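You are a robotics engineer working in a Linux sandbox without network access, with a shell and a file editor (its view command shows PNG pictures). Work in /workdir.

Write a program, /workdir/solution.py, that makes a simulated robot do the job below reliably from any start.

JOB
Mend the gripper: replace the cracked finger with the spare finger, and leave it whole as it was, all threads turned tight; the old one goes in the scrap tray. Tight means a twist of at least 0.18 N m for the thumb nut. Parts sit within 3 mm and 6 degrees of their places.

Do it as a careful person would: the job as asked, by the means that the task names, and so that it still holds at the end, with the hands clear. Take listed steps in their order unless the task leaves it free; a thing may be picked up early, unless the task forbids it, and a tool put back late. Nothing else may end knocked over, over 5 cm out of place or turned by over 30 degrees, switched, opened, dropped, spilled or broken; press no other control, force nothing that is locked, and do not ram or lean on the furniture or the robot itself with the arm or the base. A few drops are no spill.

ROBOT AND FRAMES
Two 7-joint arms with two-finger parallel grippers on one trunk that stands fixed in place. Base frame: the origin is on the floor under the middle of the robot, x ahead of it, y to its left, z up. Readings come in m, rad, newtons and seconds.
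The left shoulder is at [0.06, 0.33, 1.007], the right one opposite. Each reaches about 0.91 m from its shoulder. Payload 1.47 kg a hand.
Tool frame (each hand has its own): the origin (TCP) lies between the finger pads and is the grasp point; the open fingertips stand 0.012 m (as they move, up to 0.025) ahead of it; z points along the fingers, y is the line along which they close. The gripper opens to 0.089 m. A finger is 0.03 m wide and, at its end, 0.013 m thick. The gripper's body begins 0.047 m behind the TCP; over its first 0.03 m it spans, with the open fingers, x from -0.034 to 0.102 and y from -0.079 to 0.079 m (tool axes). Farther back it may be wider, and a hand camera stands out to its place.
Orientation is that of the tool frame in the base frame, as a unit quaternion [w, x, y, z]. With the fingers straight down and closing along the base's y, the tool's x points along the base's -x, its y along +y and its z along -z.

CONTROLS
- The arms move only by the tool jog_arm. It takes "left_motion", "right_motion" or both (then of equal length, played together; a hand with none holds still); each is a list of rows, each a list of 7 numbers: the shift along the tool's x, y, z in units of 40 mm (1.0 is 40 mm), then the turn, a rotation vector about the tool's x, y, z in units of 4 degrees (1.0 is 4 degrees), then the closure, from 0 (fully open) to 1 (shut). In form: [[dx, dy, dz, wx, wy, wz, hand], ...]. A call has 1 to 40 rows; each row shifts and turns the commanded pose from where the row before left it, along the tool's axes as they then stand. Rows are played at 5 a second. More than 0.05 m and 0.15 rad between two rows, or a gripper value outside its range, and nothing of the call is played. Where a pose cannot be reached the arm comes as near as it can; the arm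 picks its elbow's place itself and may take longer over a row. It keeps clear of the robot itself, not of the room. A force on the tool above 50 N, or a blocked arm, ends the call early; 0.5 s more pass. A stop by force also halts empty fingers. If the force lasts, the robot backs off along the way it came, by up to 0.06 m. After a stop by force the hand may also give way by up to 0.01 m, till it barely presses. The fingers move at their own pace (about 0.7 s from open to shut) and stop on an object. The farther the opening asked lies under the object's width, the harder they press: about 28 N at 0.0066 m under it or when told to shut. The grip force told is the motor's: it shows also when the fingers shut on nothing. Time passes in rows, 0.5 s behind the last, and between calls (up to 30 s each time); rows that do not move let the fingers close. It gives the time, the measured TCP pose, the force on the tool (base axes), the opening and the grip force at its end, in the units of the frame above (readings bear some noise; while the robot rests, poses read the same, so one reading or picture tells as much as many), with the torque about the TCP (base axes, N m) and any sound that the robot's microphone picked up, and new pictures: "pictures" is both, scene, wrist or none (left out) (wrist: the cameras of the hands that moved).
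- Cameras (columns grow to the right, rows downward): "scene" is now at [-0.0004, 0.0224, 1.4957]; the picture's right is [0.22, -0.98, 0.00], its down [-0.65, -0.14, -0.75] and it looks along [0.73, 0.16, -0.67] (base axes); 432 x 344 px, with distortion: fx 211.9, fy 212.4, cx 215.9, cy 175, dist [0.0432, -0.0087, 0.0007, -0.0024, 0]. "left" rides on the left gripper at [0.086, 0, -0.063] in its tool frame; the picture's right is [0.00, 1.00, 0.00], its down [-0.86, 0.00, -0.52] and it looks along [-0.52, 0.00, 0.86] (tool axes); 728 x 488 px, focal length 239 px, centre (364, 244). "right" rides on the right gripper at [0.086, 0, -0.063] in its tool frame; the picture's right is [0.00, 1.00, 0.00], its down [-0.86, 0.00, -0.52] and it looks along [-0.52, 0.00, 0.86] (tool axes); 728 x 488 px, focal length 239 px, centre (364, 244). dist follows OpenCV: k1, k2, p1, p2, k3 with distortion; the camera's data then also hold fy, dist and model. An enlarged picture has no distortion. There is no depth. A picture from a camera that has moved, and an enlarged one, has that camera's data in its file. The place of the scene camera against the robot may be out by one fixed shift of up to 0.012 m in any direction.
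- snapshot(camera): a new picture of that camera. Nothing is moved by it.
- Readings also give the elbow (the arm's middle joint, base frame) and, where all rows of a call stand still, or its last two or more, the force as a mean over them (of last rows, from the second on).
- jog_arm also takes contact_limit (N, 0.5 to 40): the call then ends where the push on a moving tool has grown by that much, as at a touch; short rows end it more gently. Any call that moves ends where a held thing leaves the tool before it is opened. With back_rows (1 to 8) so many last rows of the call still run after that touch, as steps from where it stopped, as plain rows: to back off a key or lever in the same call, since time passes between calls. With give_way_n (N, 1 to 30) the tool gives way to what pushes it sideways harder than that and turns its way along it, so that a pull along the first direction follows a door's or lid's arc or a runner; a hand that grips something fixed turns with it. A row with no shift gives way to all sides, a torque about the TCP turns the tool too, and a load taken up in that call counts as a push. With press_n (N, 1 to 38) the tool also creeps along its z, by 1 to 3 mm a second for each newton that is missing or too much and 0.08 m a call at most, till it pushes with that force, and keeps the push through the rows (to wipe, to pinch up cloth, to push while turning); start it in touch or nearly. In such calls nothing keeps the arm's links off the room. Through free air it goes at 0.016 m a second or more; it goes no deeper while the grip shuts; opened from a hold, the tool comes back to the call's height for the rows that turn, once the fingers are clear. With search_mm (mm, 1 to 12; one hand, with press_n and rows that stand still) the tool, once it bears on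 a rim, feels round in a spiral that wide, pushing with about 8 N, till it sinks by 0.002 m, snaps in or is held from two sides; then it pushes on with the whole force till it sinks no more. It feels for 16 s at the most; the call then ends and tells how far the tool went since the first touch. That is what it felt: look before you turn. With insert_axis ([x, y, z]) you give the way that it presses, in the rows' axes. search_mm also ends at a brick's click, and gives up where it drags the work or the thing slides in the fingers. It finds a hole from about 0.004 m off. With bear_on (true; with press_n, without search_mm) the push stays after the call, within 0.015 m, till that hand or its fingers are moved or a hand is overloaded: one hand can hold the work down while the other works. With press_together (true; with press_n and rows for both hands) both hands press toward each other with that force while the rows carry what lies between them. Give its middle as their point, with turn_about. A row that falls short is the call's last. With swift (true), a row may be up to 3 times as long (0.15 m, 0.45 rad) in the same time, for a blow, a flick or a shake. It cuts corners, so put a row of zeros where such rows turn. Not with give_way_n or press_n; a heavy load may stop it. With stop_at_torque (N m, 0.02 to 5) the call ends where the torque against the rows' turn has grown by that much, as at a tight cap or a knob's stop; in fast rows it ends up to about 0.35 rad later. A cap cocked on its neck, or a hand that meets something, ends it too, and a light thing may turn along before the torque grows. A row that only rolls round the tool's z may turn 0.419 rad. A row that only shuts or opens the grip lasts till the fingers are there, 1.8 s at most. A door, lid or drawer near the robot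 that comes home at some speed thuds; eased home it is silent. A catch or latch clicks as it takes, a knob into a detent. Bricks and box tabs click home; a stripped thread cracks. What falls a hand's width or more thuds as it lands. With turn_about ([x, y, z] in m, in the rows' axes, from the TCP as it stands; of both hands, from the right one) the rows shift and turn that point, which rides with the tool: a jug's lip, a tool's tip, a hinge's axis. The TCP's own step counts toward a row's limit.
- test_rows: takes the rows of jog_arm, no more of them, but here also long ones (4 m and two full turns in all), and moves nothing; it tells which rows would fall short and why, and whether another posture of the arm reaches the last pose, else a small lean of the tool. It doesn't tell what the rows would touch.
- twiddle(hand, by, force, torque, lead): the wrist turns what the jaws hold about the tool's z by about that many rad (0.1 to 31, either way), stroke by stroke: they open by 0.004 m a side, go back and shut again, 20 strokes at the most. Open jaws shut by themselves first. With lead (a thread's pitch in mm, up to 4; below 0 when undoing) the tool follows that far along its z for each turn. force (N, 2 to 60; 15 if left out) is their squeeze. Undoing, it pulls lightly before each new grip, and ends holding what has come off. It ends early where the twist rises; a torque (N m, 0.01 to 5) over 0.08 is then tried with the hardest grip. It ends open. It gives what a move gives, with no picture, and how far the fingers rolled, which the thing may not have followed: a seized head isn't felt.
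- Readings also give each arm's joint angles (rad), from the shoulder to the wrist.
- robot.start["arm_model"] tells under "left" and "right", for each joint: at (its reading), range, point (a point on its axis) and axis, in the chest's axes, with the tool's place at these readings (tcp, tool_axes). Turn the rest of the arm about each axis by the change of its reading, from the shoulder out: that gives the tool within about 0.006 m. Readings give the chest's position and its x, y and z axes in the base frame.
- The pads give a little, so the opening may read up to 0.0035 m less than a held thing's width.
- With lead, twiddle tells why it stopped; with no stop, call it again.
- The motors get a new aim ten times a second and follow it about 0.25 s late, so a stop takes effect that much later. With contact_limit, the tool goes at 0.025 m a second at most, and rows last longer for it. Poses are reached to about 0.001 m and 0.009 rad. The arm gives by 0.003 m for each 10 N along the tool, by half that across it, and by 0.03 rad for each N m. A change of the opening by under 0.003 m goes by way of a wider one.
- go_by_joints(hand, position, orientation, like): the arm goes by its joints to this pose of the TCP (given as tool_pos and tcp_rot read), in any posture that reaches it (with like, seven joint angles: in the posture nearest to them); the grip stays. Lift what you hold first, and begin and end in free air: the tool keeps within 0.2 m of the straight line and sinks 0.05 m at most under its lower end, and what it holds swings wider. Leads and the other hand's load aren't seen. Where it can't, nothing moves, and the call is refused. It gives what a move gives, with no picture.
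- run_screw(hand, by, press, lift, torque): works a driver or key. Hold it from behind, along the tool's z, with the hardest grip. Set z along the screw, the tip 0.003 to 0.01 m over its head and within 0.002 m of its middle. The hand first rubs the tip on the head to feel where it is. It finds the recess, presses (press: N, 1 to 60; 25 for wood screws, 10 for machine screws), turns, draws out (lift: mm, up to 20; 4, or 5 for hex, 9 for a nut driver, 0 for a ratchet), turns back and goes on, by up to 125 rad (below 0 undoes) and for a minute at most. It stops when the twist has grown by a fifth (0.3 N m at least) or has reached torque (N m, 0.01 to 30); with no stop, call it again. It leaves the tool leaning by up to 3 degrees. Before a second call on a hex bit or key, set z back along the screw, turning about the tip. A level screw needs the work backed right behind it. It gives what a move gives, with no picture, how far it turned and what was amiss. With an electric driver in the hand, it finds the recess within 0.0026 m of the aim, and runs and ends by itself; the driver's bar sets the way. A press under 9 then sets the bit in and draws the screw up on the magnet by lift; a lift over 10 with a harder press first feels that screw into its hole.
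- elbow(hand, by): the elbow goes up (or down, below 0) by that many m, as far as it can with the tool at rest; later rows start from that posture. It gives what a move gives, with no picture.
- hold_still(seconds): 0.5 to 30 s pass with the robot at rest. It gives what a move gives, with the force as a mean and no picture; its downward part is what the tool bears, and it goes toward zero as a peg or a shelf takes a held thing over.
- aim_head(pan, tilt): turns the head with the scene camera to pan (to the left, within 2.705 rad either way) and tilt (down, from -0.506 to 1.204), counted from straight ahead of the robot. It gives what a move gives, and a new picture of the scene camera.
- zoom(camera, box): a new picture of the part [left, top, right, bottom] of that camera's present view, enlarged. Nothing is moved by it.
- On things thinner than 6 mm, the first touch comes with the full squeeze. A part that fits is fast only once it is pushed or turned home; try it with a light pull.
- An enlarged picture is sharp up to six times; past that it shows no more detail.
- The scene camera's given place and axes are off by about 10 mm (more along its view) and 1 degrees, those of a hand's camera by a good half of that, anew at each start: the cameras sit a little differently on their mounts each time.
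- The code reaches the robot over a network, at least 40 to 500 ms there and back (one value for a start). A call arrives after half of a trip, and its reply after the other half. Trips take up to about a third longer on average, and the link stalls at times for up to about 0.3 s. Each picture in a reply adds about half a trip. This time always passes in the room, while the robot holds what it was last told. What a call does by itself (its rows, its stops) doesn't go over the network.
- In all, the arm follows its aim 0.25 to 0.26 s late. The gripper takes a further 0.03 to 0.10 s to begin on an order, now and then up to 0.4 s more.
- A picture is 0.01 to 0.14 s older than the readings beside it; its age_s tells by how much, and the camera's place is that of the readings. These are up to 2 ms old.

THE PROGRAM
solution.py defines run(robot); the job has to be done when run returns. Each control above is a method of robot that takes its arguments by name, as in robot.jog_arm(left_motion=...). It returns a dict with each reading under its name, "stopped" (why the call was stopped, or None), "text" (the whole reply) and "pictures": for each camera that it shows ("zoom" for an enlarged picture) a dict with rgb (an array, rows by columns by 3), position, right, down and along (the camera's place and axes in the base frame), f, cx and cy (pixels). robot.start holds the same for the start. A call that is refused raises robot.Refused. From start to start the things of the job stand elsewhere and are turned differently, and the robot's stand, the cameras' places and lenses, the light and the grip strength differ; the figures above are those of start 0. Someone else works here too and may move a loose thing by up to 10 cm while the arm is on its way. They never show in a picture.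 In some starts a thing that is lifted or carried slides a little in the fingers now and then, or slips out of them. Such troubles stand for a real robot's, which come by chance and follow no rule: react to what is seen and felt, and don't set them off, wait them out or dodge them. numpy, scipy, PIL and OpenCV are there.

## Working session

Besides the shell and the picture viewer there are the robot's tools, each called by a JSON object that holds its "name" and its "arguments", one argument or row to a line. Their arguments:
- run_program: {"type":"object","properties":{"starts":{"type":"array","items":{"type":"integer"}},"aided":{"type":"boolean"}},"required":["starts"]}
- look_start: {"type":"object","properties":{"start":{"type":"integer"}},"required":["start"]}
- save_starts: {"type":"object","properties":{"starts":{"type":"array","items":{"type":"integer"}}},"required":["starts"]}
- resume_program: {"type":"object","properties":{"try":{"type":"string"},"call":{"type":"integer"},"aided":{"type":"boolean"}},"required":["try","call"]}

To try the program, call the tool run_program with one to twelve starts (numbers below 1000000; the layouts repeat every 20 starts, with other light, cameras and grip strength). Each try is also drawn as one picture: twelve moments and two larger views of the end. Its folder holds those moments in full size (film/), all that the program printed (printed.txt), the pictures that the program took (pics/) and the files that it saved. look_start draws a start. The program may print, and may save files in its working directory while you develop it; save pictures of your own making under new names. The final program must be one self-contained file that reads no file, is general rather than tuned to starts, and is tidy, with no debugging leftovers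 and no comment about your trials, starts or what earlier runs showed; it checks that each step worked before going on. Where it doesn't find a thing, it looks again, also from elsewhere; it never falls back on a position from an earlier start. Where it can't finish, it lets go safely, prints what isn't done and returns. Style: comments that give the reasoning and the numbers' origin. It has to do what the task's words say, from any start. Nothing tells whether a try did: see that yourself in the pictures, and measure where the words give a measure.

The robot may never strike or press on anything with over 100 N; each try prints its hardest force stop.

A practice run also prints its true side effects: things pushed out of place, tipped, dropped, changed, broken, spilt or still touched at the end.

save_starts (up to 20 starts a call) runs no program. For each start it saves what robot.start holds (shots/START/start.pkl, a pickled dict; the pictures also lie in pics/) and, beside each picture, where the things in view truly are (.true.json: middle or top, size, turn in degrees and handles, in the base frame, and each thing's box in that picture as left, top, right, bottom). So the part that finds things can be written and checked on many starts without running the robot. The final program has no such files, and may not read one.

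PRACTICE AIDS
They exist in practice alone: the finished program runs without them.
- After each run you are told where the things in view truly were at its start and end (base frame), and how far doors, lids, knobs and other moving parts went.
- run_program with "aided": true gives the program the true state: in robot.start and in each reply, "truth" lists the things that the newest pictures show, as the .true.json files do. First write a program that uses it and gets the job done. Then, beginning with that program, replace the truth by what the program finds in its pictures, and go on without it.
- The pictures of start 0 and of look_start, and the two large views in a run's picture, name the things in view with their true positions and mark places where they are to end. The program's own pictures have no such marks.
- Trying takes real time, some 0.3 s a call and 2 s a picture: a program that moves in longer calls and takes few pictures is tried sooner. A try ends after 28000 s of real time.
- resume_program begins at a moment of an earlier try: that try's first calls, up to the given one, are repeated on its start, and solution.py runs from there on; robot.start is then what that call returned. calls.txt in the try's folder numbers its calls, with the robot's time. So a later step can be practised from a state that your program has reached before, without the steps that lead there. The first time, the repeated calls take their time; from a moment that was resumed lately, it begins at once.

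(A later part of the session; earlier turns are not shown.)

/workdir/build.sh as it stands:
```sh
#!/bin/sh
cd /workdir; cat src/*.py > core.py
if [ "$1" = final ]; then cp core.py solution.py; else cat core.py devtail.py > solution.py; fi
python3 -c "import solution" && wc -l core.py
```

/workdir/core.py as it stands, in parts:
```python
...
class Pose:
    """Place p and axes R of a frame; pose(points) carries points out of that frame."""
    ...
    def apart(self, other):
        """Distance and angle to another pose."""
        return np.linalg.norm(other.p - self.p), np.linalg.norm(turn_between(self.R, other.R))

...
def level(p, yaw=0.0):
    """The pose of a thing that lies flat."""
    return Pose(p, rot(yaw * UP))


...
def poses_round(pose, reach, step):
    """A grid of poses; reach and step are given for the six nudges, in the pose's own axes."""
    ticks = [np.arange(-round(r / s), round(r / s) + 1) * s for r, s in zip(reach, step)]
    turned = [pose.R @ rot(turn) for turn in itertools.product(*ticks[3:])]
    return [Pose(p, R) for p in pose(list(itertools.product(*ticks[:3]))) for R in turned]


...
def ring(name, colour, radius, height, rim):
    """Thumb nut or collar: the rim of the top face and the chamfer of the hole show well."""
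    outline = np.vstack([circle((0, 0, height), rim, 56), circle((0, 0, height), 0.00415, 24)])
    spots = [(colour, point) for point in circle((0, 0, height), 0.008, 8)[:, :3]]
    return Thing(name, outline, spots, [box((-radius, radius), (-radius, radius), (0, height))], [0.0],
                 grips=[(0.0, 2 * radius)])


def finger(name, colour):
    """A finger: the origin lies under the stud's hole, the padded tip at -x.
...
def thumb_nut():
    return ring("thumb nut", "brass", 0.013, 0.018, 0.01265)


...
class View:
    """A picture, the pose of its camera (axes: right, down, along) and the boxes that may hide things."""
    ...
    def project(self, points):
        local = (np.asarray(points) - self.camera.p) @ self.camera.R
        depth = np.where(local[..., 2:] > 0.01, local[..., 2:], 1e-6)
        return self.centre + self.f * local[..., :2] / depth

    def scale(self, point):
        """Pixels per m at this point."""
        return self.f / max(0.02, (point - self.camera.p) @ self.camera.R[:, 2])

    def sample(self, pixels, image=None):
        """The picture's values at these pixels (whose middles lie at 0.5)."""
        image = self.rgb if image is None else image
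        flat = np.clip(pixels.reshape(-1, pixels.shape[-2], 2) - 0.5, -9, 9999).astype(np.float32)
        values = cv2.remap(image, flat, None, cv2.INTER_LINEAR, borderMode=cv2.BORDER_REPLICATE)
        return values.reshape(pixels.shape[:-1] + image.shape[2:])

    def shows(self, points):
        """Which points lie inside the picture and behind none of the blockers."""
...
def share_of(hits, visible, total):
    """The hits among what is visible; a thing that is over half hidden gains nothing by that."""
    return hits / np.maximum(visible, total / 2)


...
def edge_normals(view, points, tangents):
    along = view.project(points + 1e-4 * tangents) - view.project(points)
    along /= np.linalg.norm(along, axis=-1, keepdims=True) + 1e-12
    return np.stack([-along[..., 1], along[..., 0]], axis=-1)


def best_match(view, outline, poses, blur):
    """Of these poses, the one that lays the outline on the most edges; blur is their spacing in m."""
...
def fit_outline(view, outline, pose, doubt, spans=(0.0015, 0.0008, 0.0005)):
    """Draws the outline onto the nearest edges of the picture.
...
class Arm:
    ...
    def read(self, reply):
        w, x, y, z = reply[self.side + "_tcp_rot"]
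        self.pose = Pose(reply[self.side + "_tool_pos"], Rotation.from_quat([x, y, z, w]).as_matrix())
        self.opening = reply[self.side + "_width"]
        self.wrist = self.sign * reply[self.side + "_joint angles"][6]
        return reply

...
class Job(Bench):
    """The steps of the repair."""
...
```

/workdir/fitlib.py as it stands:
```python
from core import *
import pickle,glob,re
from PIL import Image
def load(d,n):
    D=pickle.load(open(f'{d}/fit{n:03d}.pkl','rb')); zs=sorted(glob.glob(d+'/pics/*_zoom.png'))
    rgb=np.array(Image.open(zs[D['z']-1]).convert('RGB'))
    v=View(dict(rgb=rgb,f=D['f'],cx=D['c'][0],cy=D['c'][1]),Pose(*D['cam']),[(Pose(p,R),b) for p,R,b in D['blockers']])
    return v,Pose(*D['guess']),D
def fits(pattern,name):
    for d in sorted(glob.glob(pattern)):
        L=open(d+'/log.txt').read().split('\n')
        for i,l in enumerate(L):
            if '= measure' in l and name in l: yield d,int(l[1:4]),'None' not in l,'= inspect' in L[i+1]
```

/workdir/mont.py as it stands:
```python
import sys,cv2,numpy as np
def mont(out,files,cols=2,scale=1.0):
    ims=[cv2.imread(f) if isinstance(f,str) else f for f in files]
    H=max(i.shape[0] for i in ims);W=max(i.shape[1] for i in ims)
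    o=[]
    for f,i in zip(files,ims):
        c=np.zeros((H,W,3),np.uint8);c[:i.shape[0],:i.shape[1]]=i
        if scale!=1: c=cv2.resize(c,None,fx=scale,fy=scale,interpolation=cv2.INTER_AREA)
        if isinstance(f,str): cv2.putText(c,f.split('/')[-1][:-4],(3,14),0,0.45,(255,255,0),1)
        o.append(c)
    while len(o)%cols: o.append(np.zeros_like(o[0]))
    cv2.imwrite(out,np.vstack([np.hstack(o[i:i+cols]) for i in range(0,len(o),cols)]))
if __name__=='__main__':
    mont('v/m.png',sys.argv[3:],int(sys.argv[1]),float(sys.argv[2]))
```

View /workdir/v/m.png

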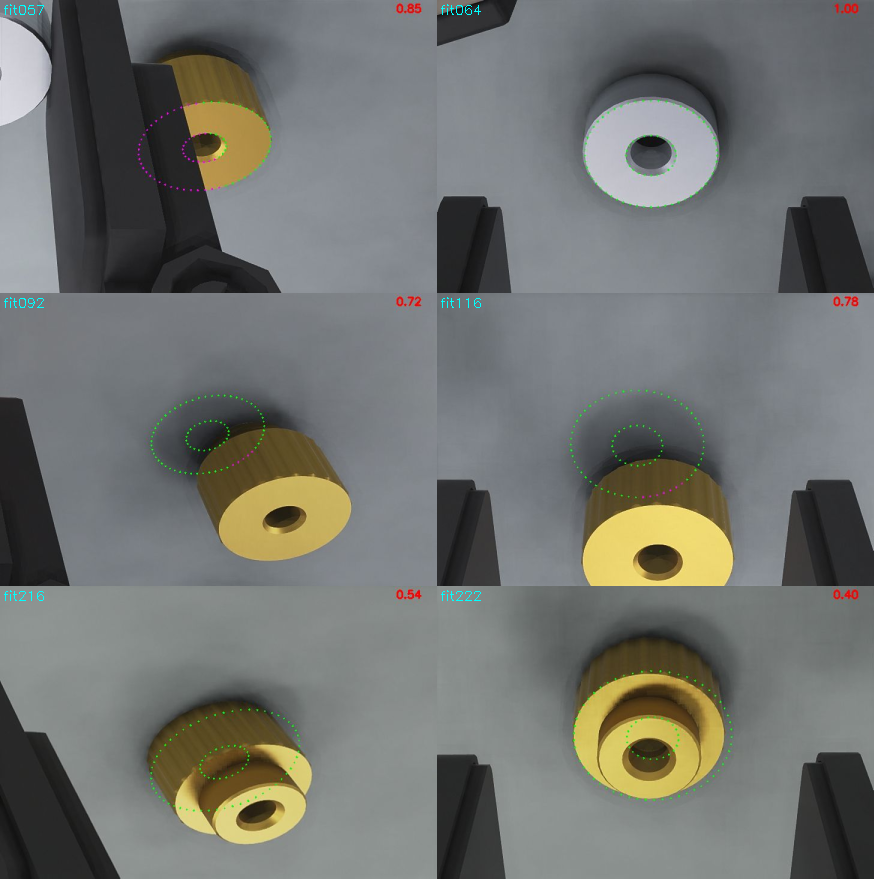

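```bash
cd /workdir && for f in $(grep -l "left the tool" runs/01[0-4]*/log.txt); do echo == $f; n=$(grep -n "left the tool" $f | head -1 | cut -d: -f1); sed -n "$((n-7)),$((n+3))p" $f | cut -c1-170; done; python3 summ.py runs/013* runs/014* | grep -oE "^[0-9]+_start[0-9]+|SLID[^|]{0,28}" | tr '\n' ' '
```

```text
== runs/014_start14/log.txt
[207  619.1] = measure right thumb nut   1.00 c1.0 [-116.3 -203.8   -0.4] y-0.3 t0.0
[208  623.9]   jog r ri=18 co=6 [-116.8 -202.9   27.1] y10.4 t0.3 F [ 0.3 -0.5  0.7] Tz 0.0 w 41.4 0.1 j3 0.0 j7 0.0 
[209  625.2]   jog r ri=2 [-117.1 -203.    27. ] y10.4 t0.3 F [-0.1  0.  -0.4] Tz 0.02 w 26.0 27.0 j3 0.0 j7 0.0 
[210  627.3]   jog r ri=7 co=6 [-117.  -204.4   40. ] y10.4 t0.3 F [-0.9 -0.5 -0.6] Tz -0.01 w 26.0 28.3 j3 0.0 j7 0.0 
[210  627.3] > place right on the stud
[211  627.3] = measure right thumb nut   0.99 c1.0 [-115.6 -204.2   12.9] y10.4 t0.3
[211  627.3] = inspect right True [ 1.4 -0.  27.1] pitch -0.3
[212  629.8]   jog r ri=15 [ -78.7 -133.5   61.8] y7.2 t0.3 F [0.1 0.4 0.4] Tz 0.03 w 0.0 21.0 j3 0.0 j7 0.2 stopped in row 7 (right hand): the held thing left the tool
[213  631.0] > recover thumb nut
[214  632.5]   jog r ri=2 [ -79.  -135.2   60.8] y7.1 t0.3 F [0.  0.2 0.1] Tz -0.03 w 59.6 0.0 j3 0.0 j7 0.2 
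[214  632.5] > find thumb nut right
== runs/014_start35/log.txt
[ 54  251.7] > pick cracked finger in the scrap tray
[ 54  251.7] = plan_grasp cracked finger in the scrap tray left [-28.5  -0.2  75.9] y-0.0 t0.0 open 0.036
[ 55  255.5]   jog l le=14 [-27.8   0.  120. ] y-0.1 t0.5 F [-0.3  0.2  0.4] Tz -0.02 w 36.8 0.0 j3 0.1 j7 0.5 
[ 56  255.5] = measure left gripper   0.93 c1.0 [ 0.1 36.1  0. ] y0.1 t0.2
[ 57  255.5] = measure left cracked finger   0.99 c1.0 [ 0.5 -0.1 49.6] y-0.3 t1.4
[ 58  262.7]   jog l le=24 co=6 [-27.2   0.5  76. ] y-0.2 t1.5 F [-0.3  0.3  0.5] Tz 0.02 w 36.8 0.0 j3 0.1 j7 0.5 
[ 59  264.1]   jog l le=2 [-27.3   0.5  76. ] y-0.2 t1.5 F [-0.3  0.5 -0.2] Tz 0.0 w 20.2 27.9 j3 0.1 j7 0.5 
[ 60  267.0]   jog l le=17 co=6 [-26.5   0.   93.6] y-0.2 t1.5 F [-0.1 -0.2  0. ] Tz -0.03 w 0.0 22.2 j3 0.1 j7 0.5 stopped in row 12 (left hand): the held thing left the
[ 61  268.1] > recover cracked finger
[ 62  269.2]   jog l le=2 [-27.3  -0.5 109.6] y-0.2 t1.5 F [ 0.  -0.3 -0.5] Tz 0.0 w 0.0 22.2 j3 0.1 j7 0.5 
[ 63  270.6]   jog l le=2 [-27.4  -0.5 109.6] y-0.2 t1.5 F [-0.6 -0.1  0.4] Tz 0.0 w 59.5 0.1 j3 0.1 j7 0.5 
013_start2 013_start21 013_start36 SLID@110[ 0.3  0.  -0.6]-4 T@119 013_start8 014_start10 014_start11 014_start12 014_start14 SLID@103[0.1 0.  2.3]-0 P:col P: 014_start17 014_start18 014_start19 SLID@87[ 0.4 -0.1 -0.2]-2 P:spa  014_start33 014_start35 SLID@75[-1.8  0.   2.7]-1 P:spa  SLID@107[-0.3  0.   0.6]-3 P:col 014_start4 014_start7 SLID@86[-0.1 -0.1  0.3]-3  014_start9 
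```

```bash
cd /workdir && ./build.sh && cat > t10.py <<'EOF'
# dataset of true and false fits: edge profiles at the fitted outline
from fitlib import *
import sys
rng=np.random.default_rng(0)
TH={'collar':ring("collar","grey",0.0115,0.008,0.011),'thumb nut':thumb_nut(),'cracked finger':finger('c','grey'),'spare finger':finger('s','orange'),'gripper':None}
out=[]
for name,th in TH.items():
    L=[f for f in fits('runs/01[34]*',name) if f[2]]
    for k in rng.permutation(len(L))[:110]:
        d,n,ok,held=L[k]
        try: v,g,D=load(d,n)
        except Exception: continue
        if d.endswith('start9') and n>=92 and name=='collar': continue
        o=D['outline']
        if th is not None and len(o)!=len(th.outline): o=th.outline
        doubt=[0.003]*3+[0.05,0.05,0.05*(th is None or not th.round)]
        p,sh=fit_outline(v,o,g,doubt); out.append((name,d,n,1,p.p,p.R,sh,o))
        if th is None: continue
        for _ in range(2):
            a=rng.uniform(0,6.3); q=level(p.p+rng.uniform(0.012,0.025)*np.array([np.cos(a),np.sin(a),0]),p.yaw+rng.normal(0,0.3))
            g2=best_match(v,o,poses_round(q,(0.006,0.006,0,0,0,0),(0.001,)*6),0.001)
            q,sh=fit_outline(v,o,g2,(0.005,0.005,0.001,0.004,0.004,0.05*(not th.round)))
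            if q.apart(p)[0]>0.004: out.append((name,d,n,0,q.p,q.R,sh,o))
pickle.dump(out,open('t10.pkl','wb'))
for name in TH:
    for lab in (1,0):
        s=np.array([r[6] for r in out if r[0]==name and r[3]==lab])
        if len(s): print(name,lab,len(s),np.percentile(s,[0,5,50,95,100]).round(2))
EOF
time python3 t10.py
```

```text
1235 core.py
collar 1 100 [0.82 0.89 1.   1.   1.  ]
collar 0 200 [0.   0.   0.41 0.68 0.76]
thumb nut 1 110 [0.78 0.92 1.   1.   1.  ]
thumb nut 0 219 [0.   0.15 0.36 0.6  0.7 ]
cracked finger 1 76 [0.7  0.74 0.89 1.   1.  ]
cracked finger 0 152 [0.16 0.23 0.35 0.5  0.64]
spare finger 1 110 [0.64 0.72 0.87 0.98 1.  ]
spare finger 0 219 [0.   0.18 0.31 0.45 0.63]
gripper 1 110 [0.85 0.91 0.93 0.96 0.98]
real	0m42.377s
user	0m36.861s
sys	0m5.158s
```

```bash
cd /workdir && cat > t11.py <<'EOF'
from fitlib import *
import functools
R=pickle.load(open('t10.pkl','rb'))
ld=functools.lru_cache(maxsize=4)(load)
def feats(v,o,p):
    part=o[v.shows(p(o[:,:3]))]
    if len(part)<0.2*len(o): return None
    pts=p(part[:,:3]); px=v.project(pts); nr=edge_normals(v,pts,part[:,3:]@p.R.T); sc=v.scale(pts.mean(0))
    off=np.arange(-20,20.1,0.5); tg=nr[:,::-1]*(1,-1)
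    pr=np.mean([v.sample(px[:,None]+a*tg[:,None]+off[:,None]*nr[:,None]) for a in (-3,-1.5,0,1.5,3)],axis=0)
    fine=np.linalg.norm(2*ndimage.gaussian_filter1d(pr,1.8,axis=1,order=1),axis=-1)
    broad=np.linalg.norm(2*ndimage.gaussian_filter1d(pr,8,axis=1,order=1),axis=-1)
    tol=max(0.6,0.00025*sc); m=np.abs(off)<=tol
    pk=np.zeros_like(fine,bool); pk[:,1:-1]=(fine[:,1:-1]>=fine[:,:-2])&(fine[:,1:-1]>fine[:,2:])
    return (fine*pk)[:,m].max(1),((fine-broad)*pk)[:,m].max(1),len(o)
F=[]
for r in R:
    v,_,_=ld(r[1],r[2]); f=feats(v,r[7],Pose(r[4],r[5]))
    if f: F.append((r[0],r[3],f,r[1],r[2]))
pickle.dump(F,open('t11.pkl','wb'))
for kind,thrs in ((0,(1,2,3)),(1,(0.5,1,1.5,2.5))):
  for thr in thrs:
    s=''
    for name in ('collar','thumb nut','cracked finger','spare finger','gripper'):
        for lab in (1,0):
            x=np.array([share_of((f[2][kind]>thr).sum(),len(f[2][0]),f[2][2]) for f in F if f[0]==name and f[1]==lab])
            if len(x): s+=f' {name[:3]}{lab} '+str(np.percentile(x,[0,5] if lab else [95,100]).round(2))
    print(kind,thr,s)
EOF
time python3 t11.py
```

```text
0 1  col1 [0.82 0.96] col0 [0.67 0.77] thu1 [0.76 0.99] thu0 [0.58 0.69] cra1 [0.7  0.77] cra0 [0.47 0.61] spa1 [0.64 0.73] spa0 [0.42 0.61] gri1 [0.88 0.88]
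0 2  col1 [0.82 0.94] col0 [0.51 0.62] thu1 [0.75 0.98] thu0 [0.4  0.52] cra1 [0.67 0.75] cra0 [0.39 0.58] spa1 [0.64 0.72] spa0 [0.36 0.56] gri1 [0.88 0.88]
0 3  col1 [0.82 0.91] col0 [0.45 0.53] thu1 [0.75 0.98] thu0 [0.34 0.4 ] cra1 [0.61 0.72] cra0 [0.37 0.57] spa1 [0.64 0.71] spa0 [0.29 0.54] gri1 [0.88 0.88]
1 0.5  col1 [0.82 0.9 ] col0 [0.61 0.66] thu1 [0.75 0.94] thu0 [0.55 0.69] cra1 [0.69 0.75] cra0 [0.42 0.58] spa1 [0.64 0.71] spa0 [0.38 0.58] gri1 [0.88 0.88]
1 1  col1 [0.82 0.89] col0 [0.48 0.57] thu1 [0.75 0.94] thu0 [0.37 0.46] cra1 [0.68 0.74] cra0 [0.36 0.57] spa1 [0.64 0.7 ] spa0 [0.31 0.56] gri1 [0.88 0.88]
1 1.5  col1 [0.81 0.89] col0 [0.41 0.52] thu1 [0.75 0.94] thu0 [0.33 0.39] cra1 [0.67 0.73] cra0 [0.33 0.56] spa1 [0.61 0.7 ] spa0 [0.28 0.54] gri1 [0.88 0.88]
1 2.5  col1 [0.81 0.89] col0 [0.38 0.5 ] thu1 [0.75 0.92] thu0 [0.3  0.38] cra1 [0.58 0.67] cra0 [0.3  0.56] spa1 [0.54 0.67] spa0 [0.26 0.53] gri1 [0.87 0.88]
real	0m13.559s
user	0m13.373s
sys	0m0.346s
```

```bash
cd /workdir && cat exp_drop.py; ls runs/015_start4[3579]/*.pkl runs/015_start52/*.pkl | grep -v fit | tr '\n' ' '
```

```text
# ======== experiment: let parts fall in flight, then photograph them
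def _dump(tag, view, arm, **kw):
    _pk.dump(dict(png=cv2.imencode('.png', view.rgb.astype(np.uint8))[1], cam=(view.camera.p, view.camera.R), f=view.f, c=view.centre,
                  blockers=[(p.p, p.R, b) for p, b in view.blockers], F=(_J[0].fixture.pose.p, _J[0].fixture.pose.R), tray=(_J[0].tray.pose.p, _J[0].tray.pose.R), **kw), open(tag + '.pkl', 'wb'))
def _run(robot):
    rng = np.random.default_rng(int(abs(robot.start['left_tool_pos'][0]) * 1e5))
    job = Job(robot)
    for arm in job.arms: arm.calibrate()
    job.survey()
    play = Arm.play
    def drop(s, rows, **lim):
        if s.part and not lim and len(rows) >= 5 and job.dropping:
            k = int(rng.integers(1, len(rows) - 1)); rows = [list(r) for r in rows[:k + 2]]
            s.closure = 1 - (s.opening + 0.012) / WIDEST
            for r in rows[k:]: r[6] = s.closure
            s.part = None; play(s, rows); job.where = s; raise Slipped
        return play(s, rows, **lim)
    Arm.play = drop
    for part, goal in ((job.nut, BENCH), (job.collar, BENCH), (job.old, TRAY), (job.spare, STUD)):
        job.dropping = True
        try:
            if part is job.nut: job.unscrew()
            for _ in range(5):
                arm = next((a for a in job.arms if a.part), None) or job.pick(part, goal)
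                if arm: job.place(arm, goal)
        except Slipped:
            arm = job.where; at = arm.pose; part.pose = None
            job.fly(arm, arm.pose); robot.hold_still(seconds=2)
            job.overlook(arm, at.p * (1, 1, 0) + job.stud.p * UP)
            arm.look(); robot.snapshot(camera='scene') if not any(part.name in t['name'] for t in _TRUTH[0]) else 0
            c = [np.array(t['centre']) for t in _TRUTH[0] if part.name in t['name'] and 'centre' in t]
            c = [p for p in c if np.linalg.norm((job.fixture.pose.inverse()(p) - (0, 0.036, 0))[:2]) > 0.002]
            print(part.name, 'from', job.stud.inverse()(at.p) * 1e3, 'to', [job.stud.inverse()(p) * 1e3 for p in c])
            if not c or c[0][2] < 0.7: continue
            c = c[0]; nm = part.name.split()[0]; r = 0.03 if part.round else 0.07
            _dump(nm + '_wide0', arm.look(blockers=job.blockers()), arm, centre=c)
            job.overlook(arm, c * (1, 1, 0) + job.stud.p * UP)
            _dump(nm + '_wide1', arm.look(blockers=job.blockers()), arm, centre=c)
            _dump(nm + '_zoom1', arm.look(padded(c[None], r), job.blockers()), arm, centre=c)
            job.go(arm, downward(c + 0.07 * UP, arm.bearing(c)))
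            _dump(nm + '_zoom2', arm.look(padded(c[None], r), job.blockers()), arm, centre=c)
            if np.linalg.norm((c - job.stud.p)[:2]) < 0.05 and c[2] > 0.78: break
            ghost = ring('x', 'grey', 0.02 if part.round else 0.05, c[2] - 0.74 + 0.015, 0.01); part.boxes = ghost.boxes; part.pose = level(c * (1, 1, 0) + job.stud.p * UP)
            part.outline = part.outline; job.review = lambda arm: None
        except Trouble as e: print(e); break
runs/015_start43/collar_wide0.pkl runs/015_start43/collar_wide1.pkl runs/015_start43/collar_zoom1.pkl runs/015_start43/collar_zoom2.pkl runs/015_start43/cracked_wide0.pkl runs/015_start43/cracked_wide1.pkl runs/015_start43/cracked_zoom1.pkl runs/015_start43/cracked_zoom2.pkl runs/015_start43/spare_wide0.pkl runs/015_start43/spare_wide1.pkl runs/015_start43/spare_zoom1.pkl runs/015_start43/spare_zoom2.pkl runs/015_start43/thumb_wide0.pkl runs/015_start43/thumb_wide1.pkl runs/015_start43/thumb_zoom1.pkl runs/015_start43/thumb_zoom2.pkl runs/015_start45/cracked_wide0.pkl runs/015_start45/cracked_wide1.pkl runs/015_start45/cracked_zoom1.pkl runs/015_start45/cracked_zoom2.pkl runs/015_start45/spare_wide0.pkl runs/015_start45/spare_wide1.pkl runs/015_start45/spare_zoom1.pkl runs/015_start45/spare_zoom2.pkl runs/015_start45/thumb_wide0.pkl runs/015_start45/thumb_wide1.pkl runs/015_start45/thumb_zoom1.pkl runs/015_start45/thumb_zoom2.pkl runs/015_start47/collar_wide0.pkl runs/015_start47/collar_wide1.pkl runs/015_start47/collar_zoom1.pkl runs/015_start47/collar_zoom2.pkl runs/015_start47/cracked_wide0.pkl runs/015_start47/cracked_wide1.pkl runs/015_start47/cracked_zoom1.pkl runs/015_start47/cracked_zoom2.pkl runs/015_start47/spare_wide0.pkl runs/015_start47/spare_wide1.pkl runs/015_start47/spare_zoom1.pkl runs/015_start47/spare_zoom2.pkl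 runs/015_start47/thumb_wide0.pkl runs/015_start47/thumb_wide1.pkl runs/015_start47/thumb_zoom1.pkl runs/015_start47/thumb_zoom2.pkl runs/015_start49/collar_wide0.pkl runs/015_start49/collar_wide1.pkl runs/015_start49/collar_zoom1.pkl runs/015_start49/collar_zoom2.pkl runs/015_start49/cracked_wide0.pkl runs/015_start49/cracked_wide1.pkl runs/015_start49/cracked_zoom1.pkl runs/015_start49/cracked_zoom2.pkl runs/015_start49/spare_wide0.pkl runs/015_start49/spare_wide1.pkl runs/015_start49/spare_zoom1.pkl runs/015_start49/spare_zoom2.pkl runs/015_start49/thumb_wide0.pkl runs/015_start49/thumb_wide1.pkl runs/015_start49/thumb_zoom1.pkl runs/015_start49/thumb_zoom2.pkl 
```

```bash
cd /workdir && cat > droplib.py <<'EOF'
from core import *
import pickle,glob
def dload(f):
    D=pickle.load(open(f,'rb')); rgb=cv2.imdecode(D['png'],1)
    v=View(dict(rgb=rgb,f=D['f'],cx=D['c'][0],cy=D['c'][1]),Pose(*D['cam']),[(Pose(p,R),b) for p,R,b in D['blockers']])
    return v,D
EOF
python3 - <<'EOF'
from droplib import *
from mont import mont
ims=[]
for f in sorted(glob.glob('runs/015_start4*/*_zoom1.pkl')):
    v,D=dload(f); im=v.rgb.astype(np.uint8)[...,::-1].copy(); cv2.putText(im,f[14:-10],(5,40),0,1.3,(0,255,255),3); ims.append(im)
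mont('v/m.png',ims,4,0.45)
EOF
```

```text
(no output)
```

View /workdir/v/m.png

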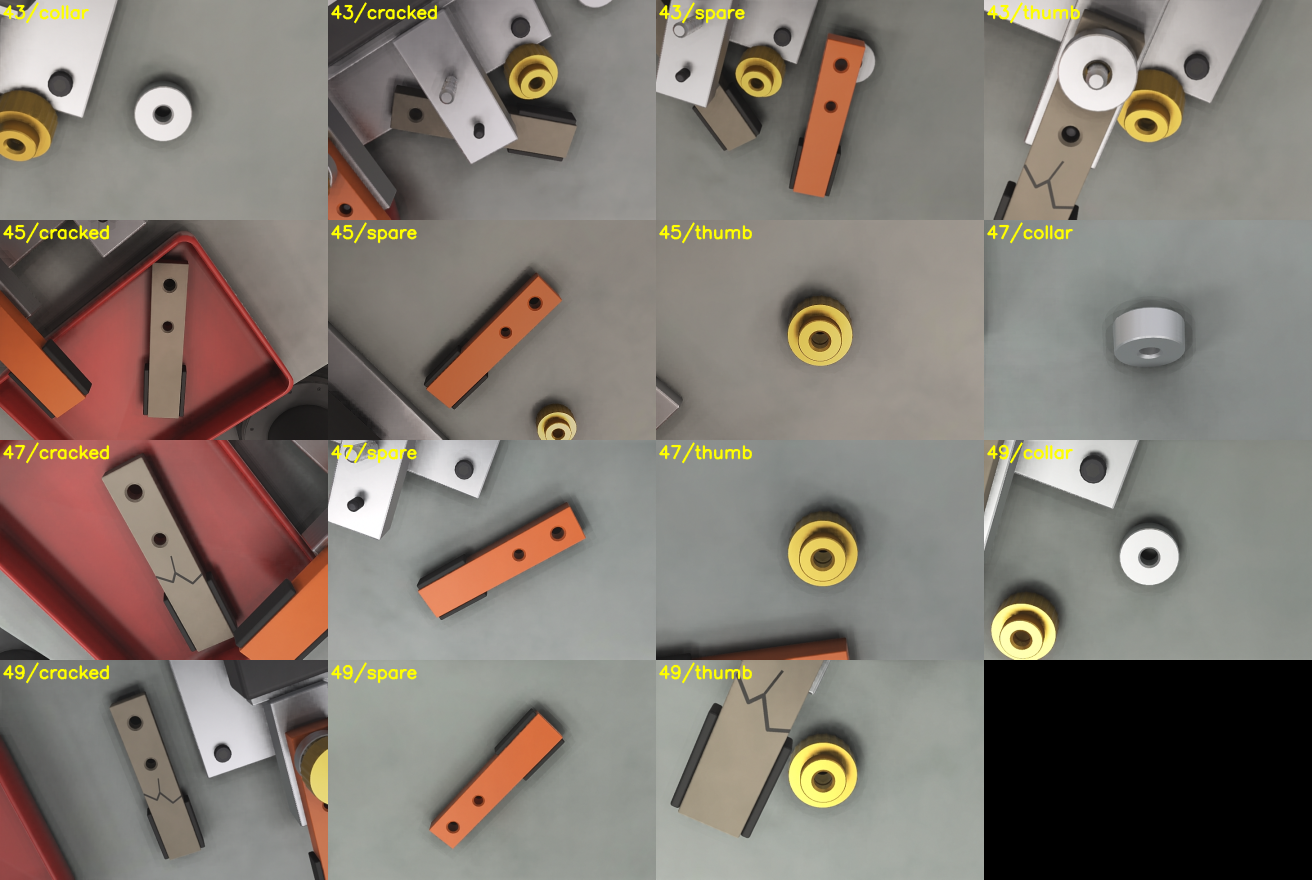

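```bash
cd /workdir && n=$(grep -n "place right on the stud\|place left on the stud" runs/014_start10/log.txt | tail -1 | cut -d: -f1); sed -n "$((n-6)),$((n+48))p" runs/014_start10/log.txt | grep -v "gripper" | sed -e 's/Tz.*j7 [-0-9.]*//' -e 's/stopped in row//' -e 's/(right hand)//' | cut -c1-140
```

```text
[ 96  358.6]   jog l le=22 [-275.8  426.4  306.1] y11.6 t0.0 F [ 0.1 -0.1  0.4]  
[ 97  363.3]   jog r ri=20 [ -58.4 -221.5   60.4] y6.8 t0.2 F [-0.3  0.   0.1]  
[ 98  363.3] = measure right spare finger   0.98 c1.0 [ -25.8 -218.7   -0.3] y6.8 t0.3
[ 99  368.2]   jog r ri=19 co=6 [ -51.5 -221.8   25. ] y6.8 t0.4 F [0.  0.6 0. ]  
[100  369.6]   jog r ri=2 [ -51.6 -220.7   26.7] y6.8 t0.4 F [-0.3 -0.7  1.1]  
[101  371.7]   jog r ri=7 co=6 [ -53.6 -222.    38.8] y6.8 t0.4 F [-0.6  0.3 -0.2]  
[101  371.7] > place right on the stud
[102  371.7] = measure right spare finger   0.92 c1.0 [ -27.2 -218.7   13.4] y6.8 t0.6
[102  371.7] = inspect right True [26.5  0.  25.5] pitch -0.3
[103  375.8]   jog r ri=15 [-25.3  -1.2 107.5] y0.1 t0.3 F [ 0.  -0.5  0.1]  
[105  375.8] = measure right spare finger   0.85 c1.0 [ 0.6 -0.4 80.9] y0.1 t0.3
[105  375.8] = inspect right True [26.  0. 26.] pitch 0.1
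[106  379.0]   jog r ri=19 co=6 [-26.5   0.9  98. ] y-0.3 t0.3 F [ 0.   0.5 -0.7]   9 : TOUCH
[109  380.1] = measure right spare finger   0.89 c1.0 [ 0.3 -0.8 73.6] y-0.2 t0.3
[109  380.1] = inspect right True [25.9  0.  26.1] pitch 0.0
[110  382.3]   jog r ri=4 co=6 [-26.4  -1.1 105.7] y-0.3 t0.3 F [-0.2  0.5  0.4]  
[111  382.3] = measure right spare finger   0.90 c1.0 [-0.4 -1.3 79.8] y-0.3 t0.3
[111  382.3] = inspect right True [25.9  0.  26.1] pitch 0.0
[112  383.9]   jog r ri=3 [-26.4  -0.1 110. ] y0.3 t0.1 F [-0.1 -0.6 -1.3]  
[114  383.9] = measure right spare finger   0.88 c1.0 [ 0.   0.7 84.2] y0.2 t0.2
[114  383.9] = inspect right True [25.8  0.  26.1] pitch 0.0
[115  389.3]   jog r ri=21 co=6 [-25.1   1.6  80.3] y0.3 t0.2 F [-0.3  0.8  0.2]   19 : TOUCH
[118  390.5] = measure right spare finger   0.91 c1.0 [ 0.4  0.3 54.3] y0.2 t0.4
[118  390.5] = inspect right True [26.   0.  26.2] pitch 0.2
[119  394.5]   jog r ri=13 co=6 [-26.3   0.9 107.7] y0.1 t0.2 F [ 0.3  0.3 -1.3]  
[120  394.5] = measure right spare finger   0.90 c1.0 [-0.5  0.9 81.5] y0.1 t0.3
[120  394.5] = inspect right True [25.8  0.  26.1] pitch 0.0
[121  398.9]   jog r ri=19 co=6 [-26.5  -0.2  81.8] y-0.2 t0.5 F [-0.8  0.1  0.7]   16 : TOUCH
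[124  400.1] = measure right spare finger   0.88 c1.0 [ 0.6  0.  55.1] y-0.2 t0.3
[124  400.1] = inspect right True [25.9  0.1 26.3] pitch 0.2
[125  404.0]   jog r ri=13 co=6 [-24.8  -1.8 106. ] y-0.2 t0.6 F [ 0.1 -0.3 -0.7]  
[126  404.0] = measure right spare finger   0.84 c1.0 [ 1.2 -1.7 80. ] y-0.2 t0.4
[126  404.0] = inspect right True [25.8  0.1 26.1] pitch 0.0
[127  405.7]   jog r ri=3 [-25.1   1.5 109.3] y0.4 t0.5 F [0.6 0.2 0.5]  
[129  405.7] = measure right spare finger   0.85 c1.0 [-0.2  0.4 83.3] y0.3 t0.4
[129  405.7] = inspect right True [26.   0.  26.1] pitch 0.0
[130  410.9]   jog r ri=20 co=6 [-26.8   1.5  81.5] y-0.2 t0.2 F [-0.6 -1.   0.6]   19 : TOUCH
[133  412.0] = measure right spare finger   0.88 c1.0 [ 0.3  0.6 55.3] y-0.3 t0.4
[133  412.0] = inspect right True [26.3  0.  25.8] pitch -0.0
[134  416.0]   jog r ri=13 co=6 [-25.6   1.7 104.3] y-0.2 t0.1 F [ 0.7 -0.7 -0.4]  
[135  416.0] = measure right spare finger   0.84 c1.0 [ 0.6  1.5 78.4] y-0.2 t0.3
[135  416.0] = inspect right True [26.3  0.1 25.9] pitch 0.0
[136  417.7]   jog r ri=3 [-26.2  -1.3 110.4] y-0.3 t0.1 F [-0.6 -0.3  0.1]  
[137  417.7] > place right on the bench
[138  417.7] = measure right spare finger   0.80 c1.0 [-0.2 -1.4 85.3] y-0.4 t0.3
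[138  417.7] = inspect right True [26.3  0.1 25.9] pitch 0.0
[139  422.2]   jog r ri=13 [ -16.  -202.2   60.1] y8.9 t0.5 F [-0.2  0.4  0. ]  
```

```bash
cd /workdir && cat > exp_seat.py <<'EOF'

def _run(robot):
    job = Job(robot); arm = min(job.arms, key=lambda a: a.pose.p[2]); S = arm.side
    def show(tag, r):
        arm.read(r); print(tag, 't', r['time_s'], arm.pose.p * 1e3, 'F', np.array(r[S + '_force']), 'w %.1f' % (arm.opening * 1e3), r['stopped'], [l for l in r['text'].split('\n') if not l.startswith(('left_', 'right_', 'chest', 'head', 'time', 'stopped', 'left joints', 'right joints'))])
    def jog(rows, **k): return robot.jog_arm(**{S + '_motion': rows}, pictures='none', **k)
    show('start', robot.hold_still(seconds=0.5))
    show('search', jog([[0] * 6 + [1]] * 3, press_n=12, search_mm=2))
    show('after', robot.hold_still(seconds=0.5))
EOF
cat core.py devtail.py exp_seat.py > solution.py
```

```text
(no output)
```

{"name": "resume_program", "arguments": {
  "try": "014_start10",
  "call": 115
}}

```text
start 10: the program ran to its end; ended at 421 s after 7 calls; force stops 1, the hardest at 73 N; side effects: gr nut l is still touched; picture: runs/021_start10/film.png
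truly, at the start (base frame, m): orange finger middle [0.621, 0.036, 0.794], turned -90.0 degrees; clamp collar middle [0.657, 0.036, 0.804], turned -90.0 degrees; spare finger middle [0.596, -0.26, 0.746], turned -83.0 degrees; clamp collar middle [0.657, -0.036, 0.804], turned -90.0 degrees; thumb nut middle [0.657, 0.036, 0.817], turned -90.0 degrees; thumb nut middle [0.657, -0.036, 0.817], turned -90.0 degrees; cracked finger middle [0.621, -0.036, 0.794], turned -90.0 degrees; scrap tray top [0.66, 0.24, 0.744], turned 90.0 degrees
truly, at the end (base frame, m): orange finger middle [0.621, 0.036, 0.794], turned -90.0 degrees; clamp collar middle [0.657, 0.036, 0.804], turned -90.0 degrees; clamp collar middle [0.7, 0.241, 0.76], turned -87.0 degrees; thumb nut middle [0.657, 0.036, 0.817], turned -100.0 degrees; thumb nut middle [0.589, 0.014, 0.749], turned 4.0 degrees; cracked finger middle [0.663, 0.241, 0.75], turned -90.0 degrees; scrap tray top [0.66, 0.24, 0.744], turned 90.0 degrees; scrap tray middle [0.66, 0.24, 0.754], turned -90.0 degrees; leaflet middle [1.012, -0.138, 0.873], turned -100.0 degrees
start t 402.1 [662.9  58.3 851.1] F [-0.1 -0.5 -1.5] w 0.0 None ['stops so far: 1, the hardest at 73 N']
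search t 419.4 [664.5  60.6 849.3] F [ 0.9 -2.4  8.1] w 0.0 None ['the right tool went since the first touch: [0.0006, 0.0003, 0.0]', 'stops so far: 1, the hardest at 73 N']
after t 420.6 [664.5  60.6 849.3] F [ 0.7 -2.   8.2] w 0.0 None ['stops so far: 1, the hardest at 73 N']
```

{"name": "resume_program", "arguments": {
  "try": "014_start10",
  "call": 106
}}

```text
start 10: the program ran to its end; ended at 412 s after 7 calls; force stops 1, the hardest at 73 N; side effects: gr nut l is still touched; picture: runs/022_start10/film.png
truly, at the start (base frame, m): orange finger middle [0.621, 0.036, 0.794], turned -90.0 degrees; clamp collar middle [0.657, 0.036, 0.804], turned -90.0 degrees; spare finger middle [0.596, -0.26, 0.746], turned -83.0 degrees; clamp collar middle [0.657, -0.036, 0.804], turned -90.0 degrees; thumb nut middle [0.657, 0.036, 0.817], turned -90.0 degrees; thumb nut middle [0.657, -0.036, 0.817], turned -90.0 degrees; cracked finger middle [0.621, -0.036, 0.794], turned -90.0 degrees; scrap tray top [0.66, 0.24, 0.744], turned 90.0 degrees
truly, at the end (base frame, m): orange finger middle [0.62, 0.036, 0.794], turned -90.0 degrees; clamp collar middle [0.657, 0.036, 0.804], turned -90.0 degrees; clamp collar middle [0.7, 0.241, 0.76], turned -87.0 degrees; thumb nut middle [0.657, 0.036, 0.817], turned -100.0 degrees; thumb nut middle [0.589, 0.014, 0.749], turned 4.0 degrees; cracked finger middle [0.663, 0.241, 0.75], turned -90.0 degrees; scrap tray top [0.66, 0.24, 0.744], turned 90.0 degrees; scrap tray middle [0.66, 0.24, 0.754], turned -90.0 degrees; leaflet middle [1.012, -0.138, 0.873], turned -100.0 degrees
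start t 391.6 [662.2  58.7 877.8] F [-0.1 -0.5 -1.5] w 0.0 None ['stops so far: 1, the hardest at 73 N']
search t 410.4 [662.3  60.5 849.4] F [-0.7  0.1  9.9] w 0.0 None ['the right tool went since the first touch: [-0.0013, 0.0001, 0.0]', 'stops so far: 1, the hardest at 73 N']
after t 411.6 [662.3  60.5 849.4] F [-0.6  0.6  9.9] w 0.0 None ['stops so far: 1, the hardest at 73 N']
```

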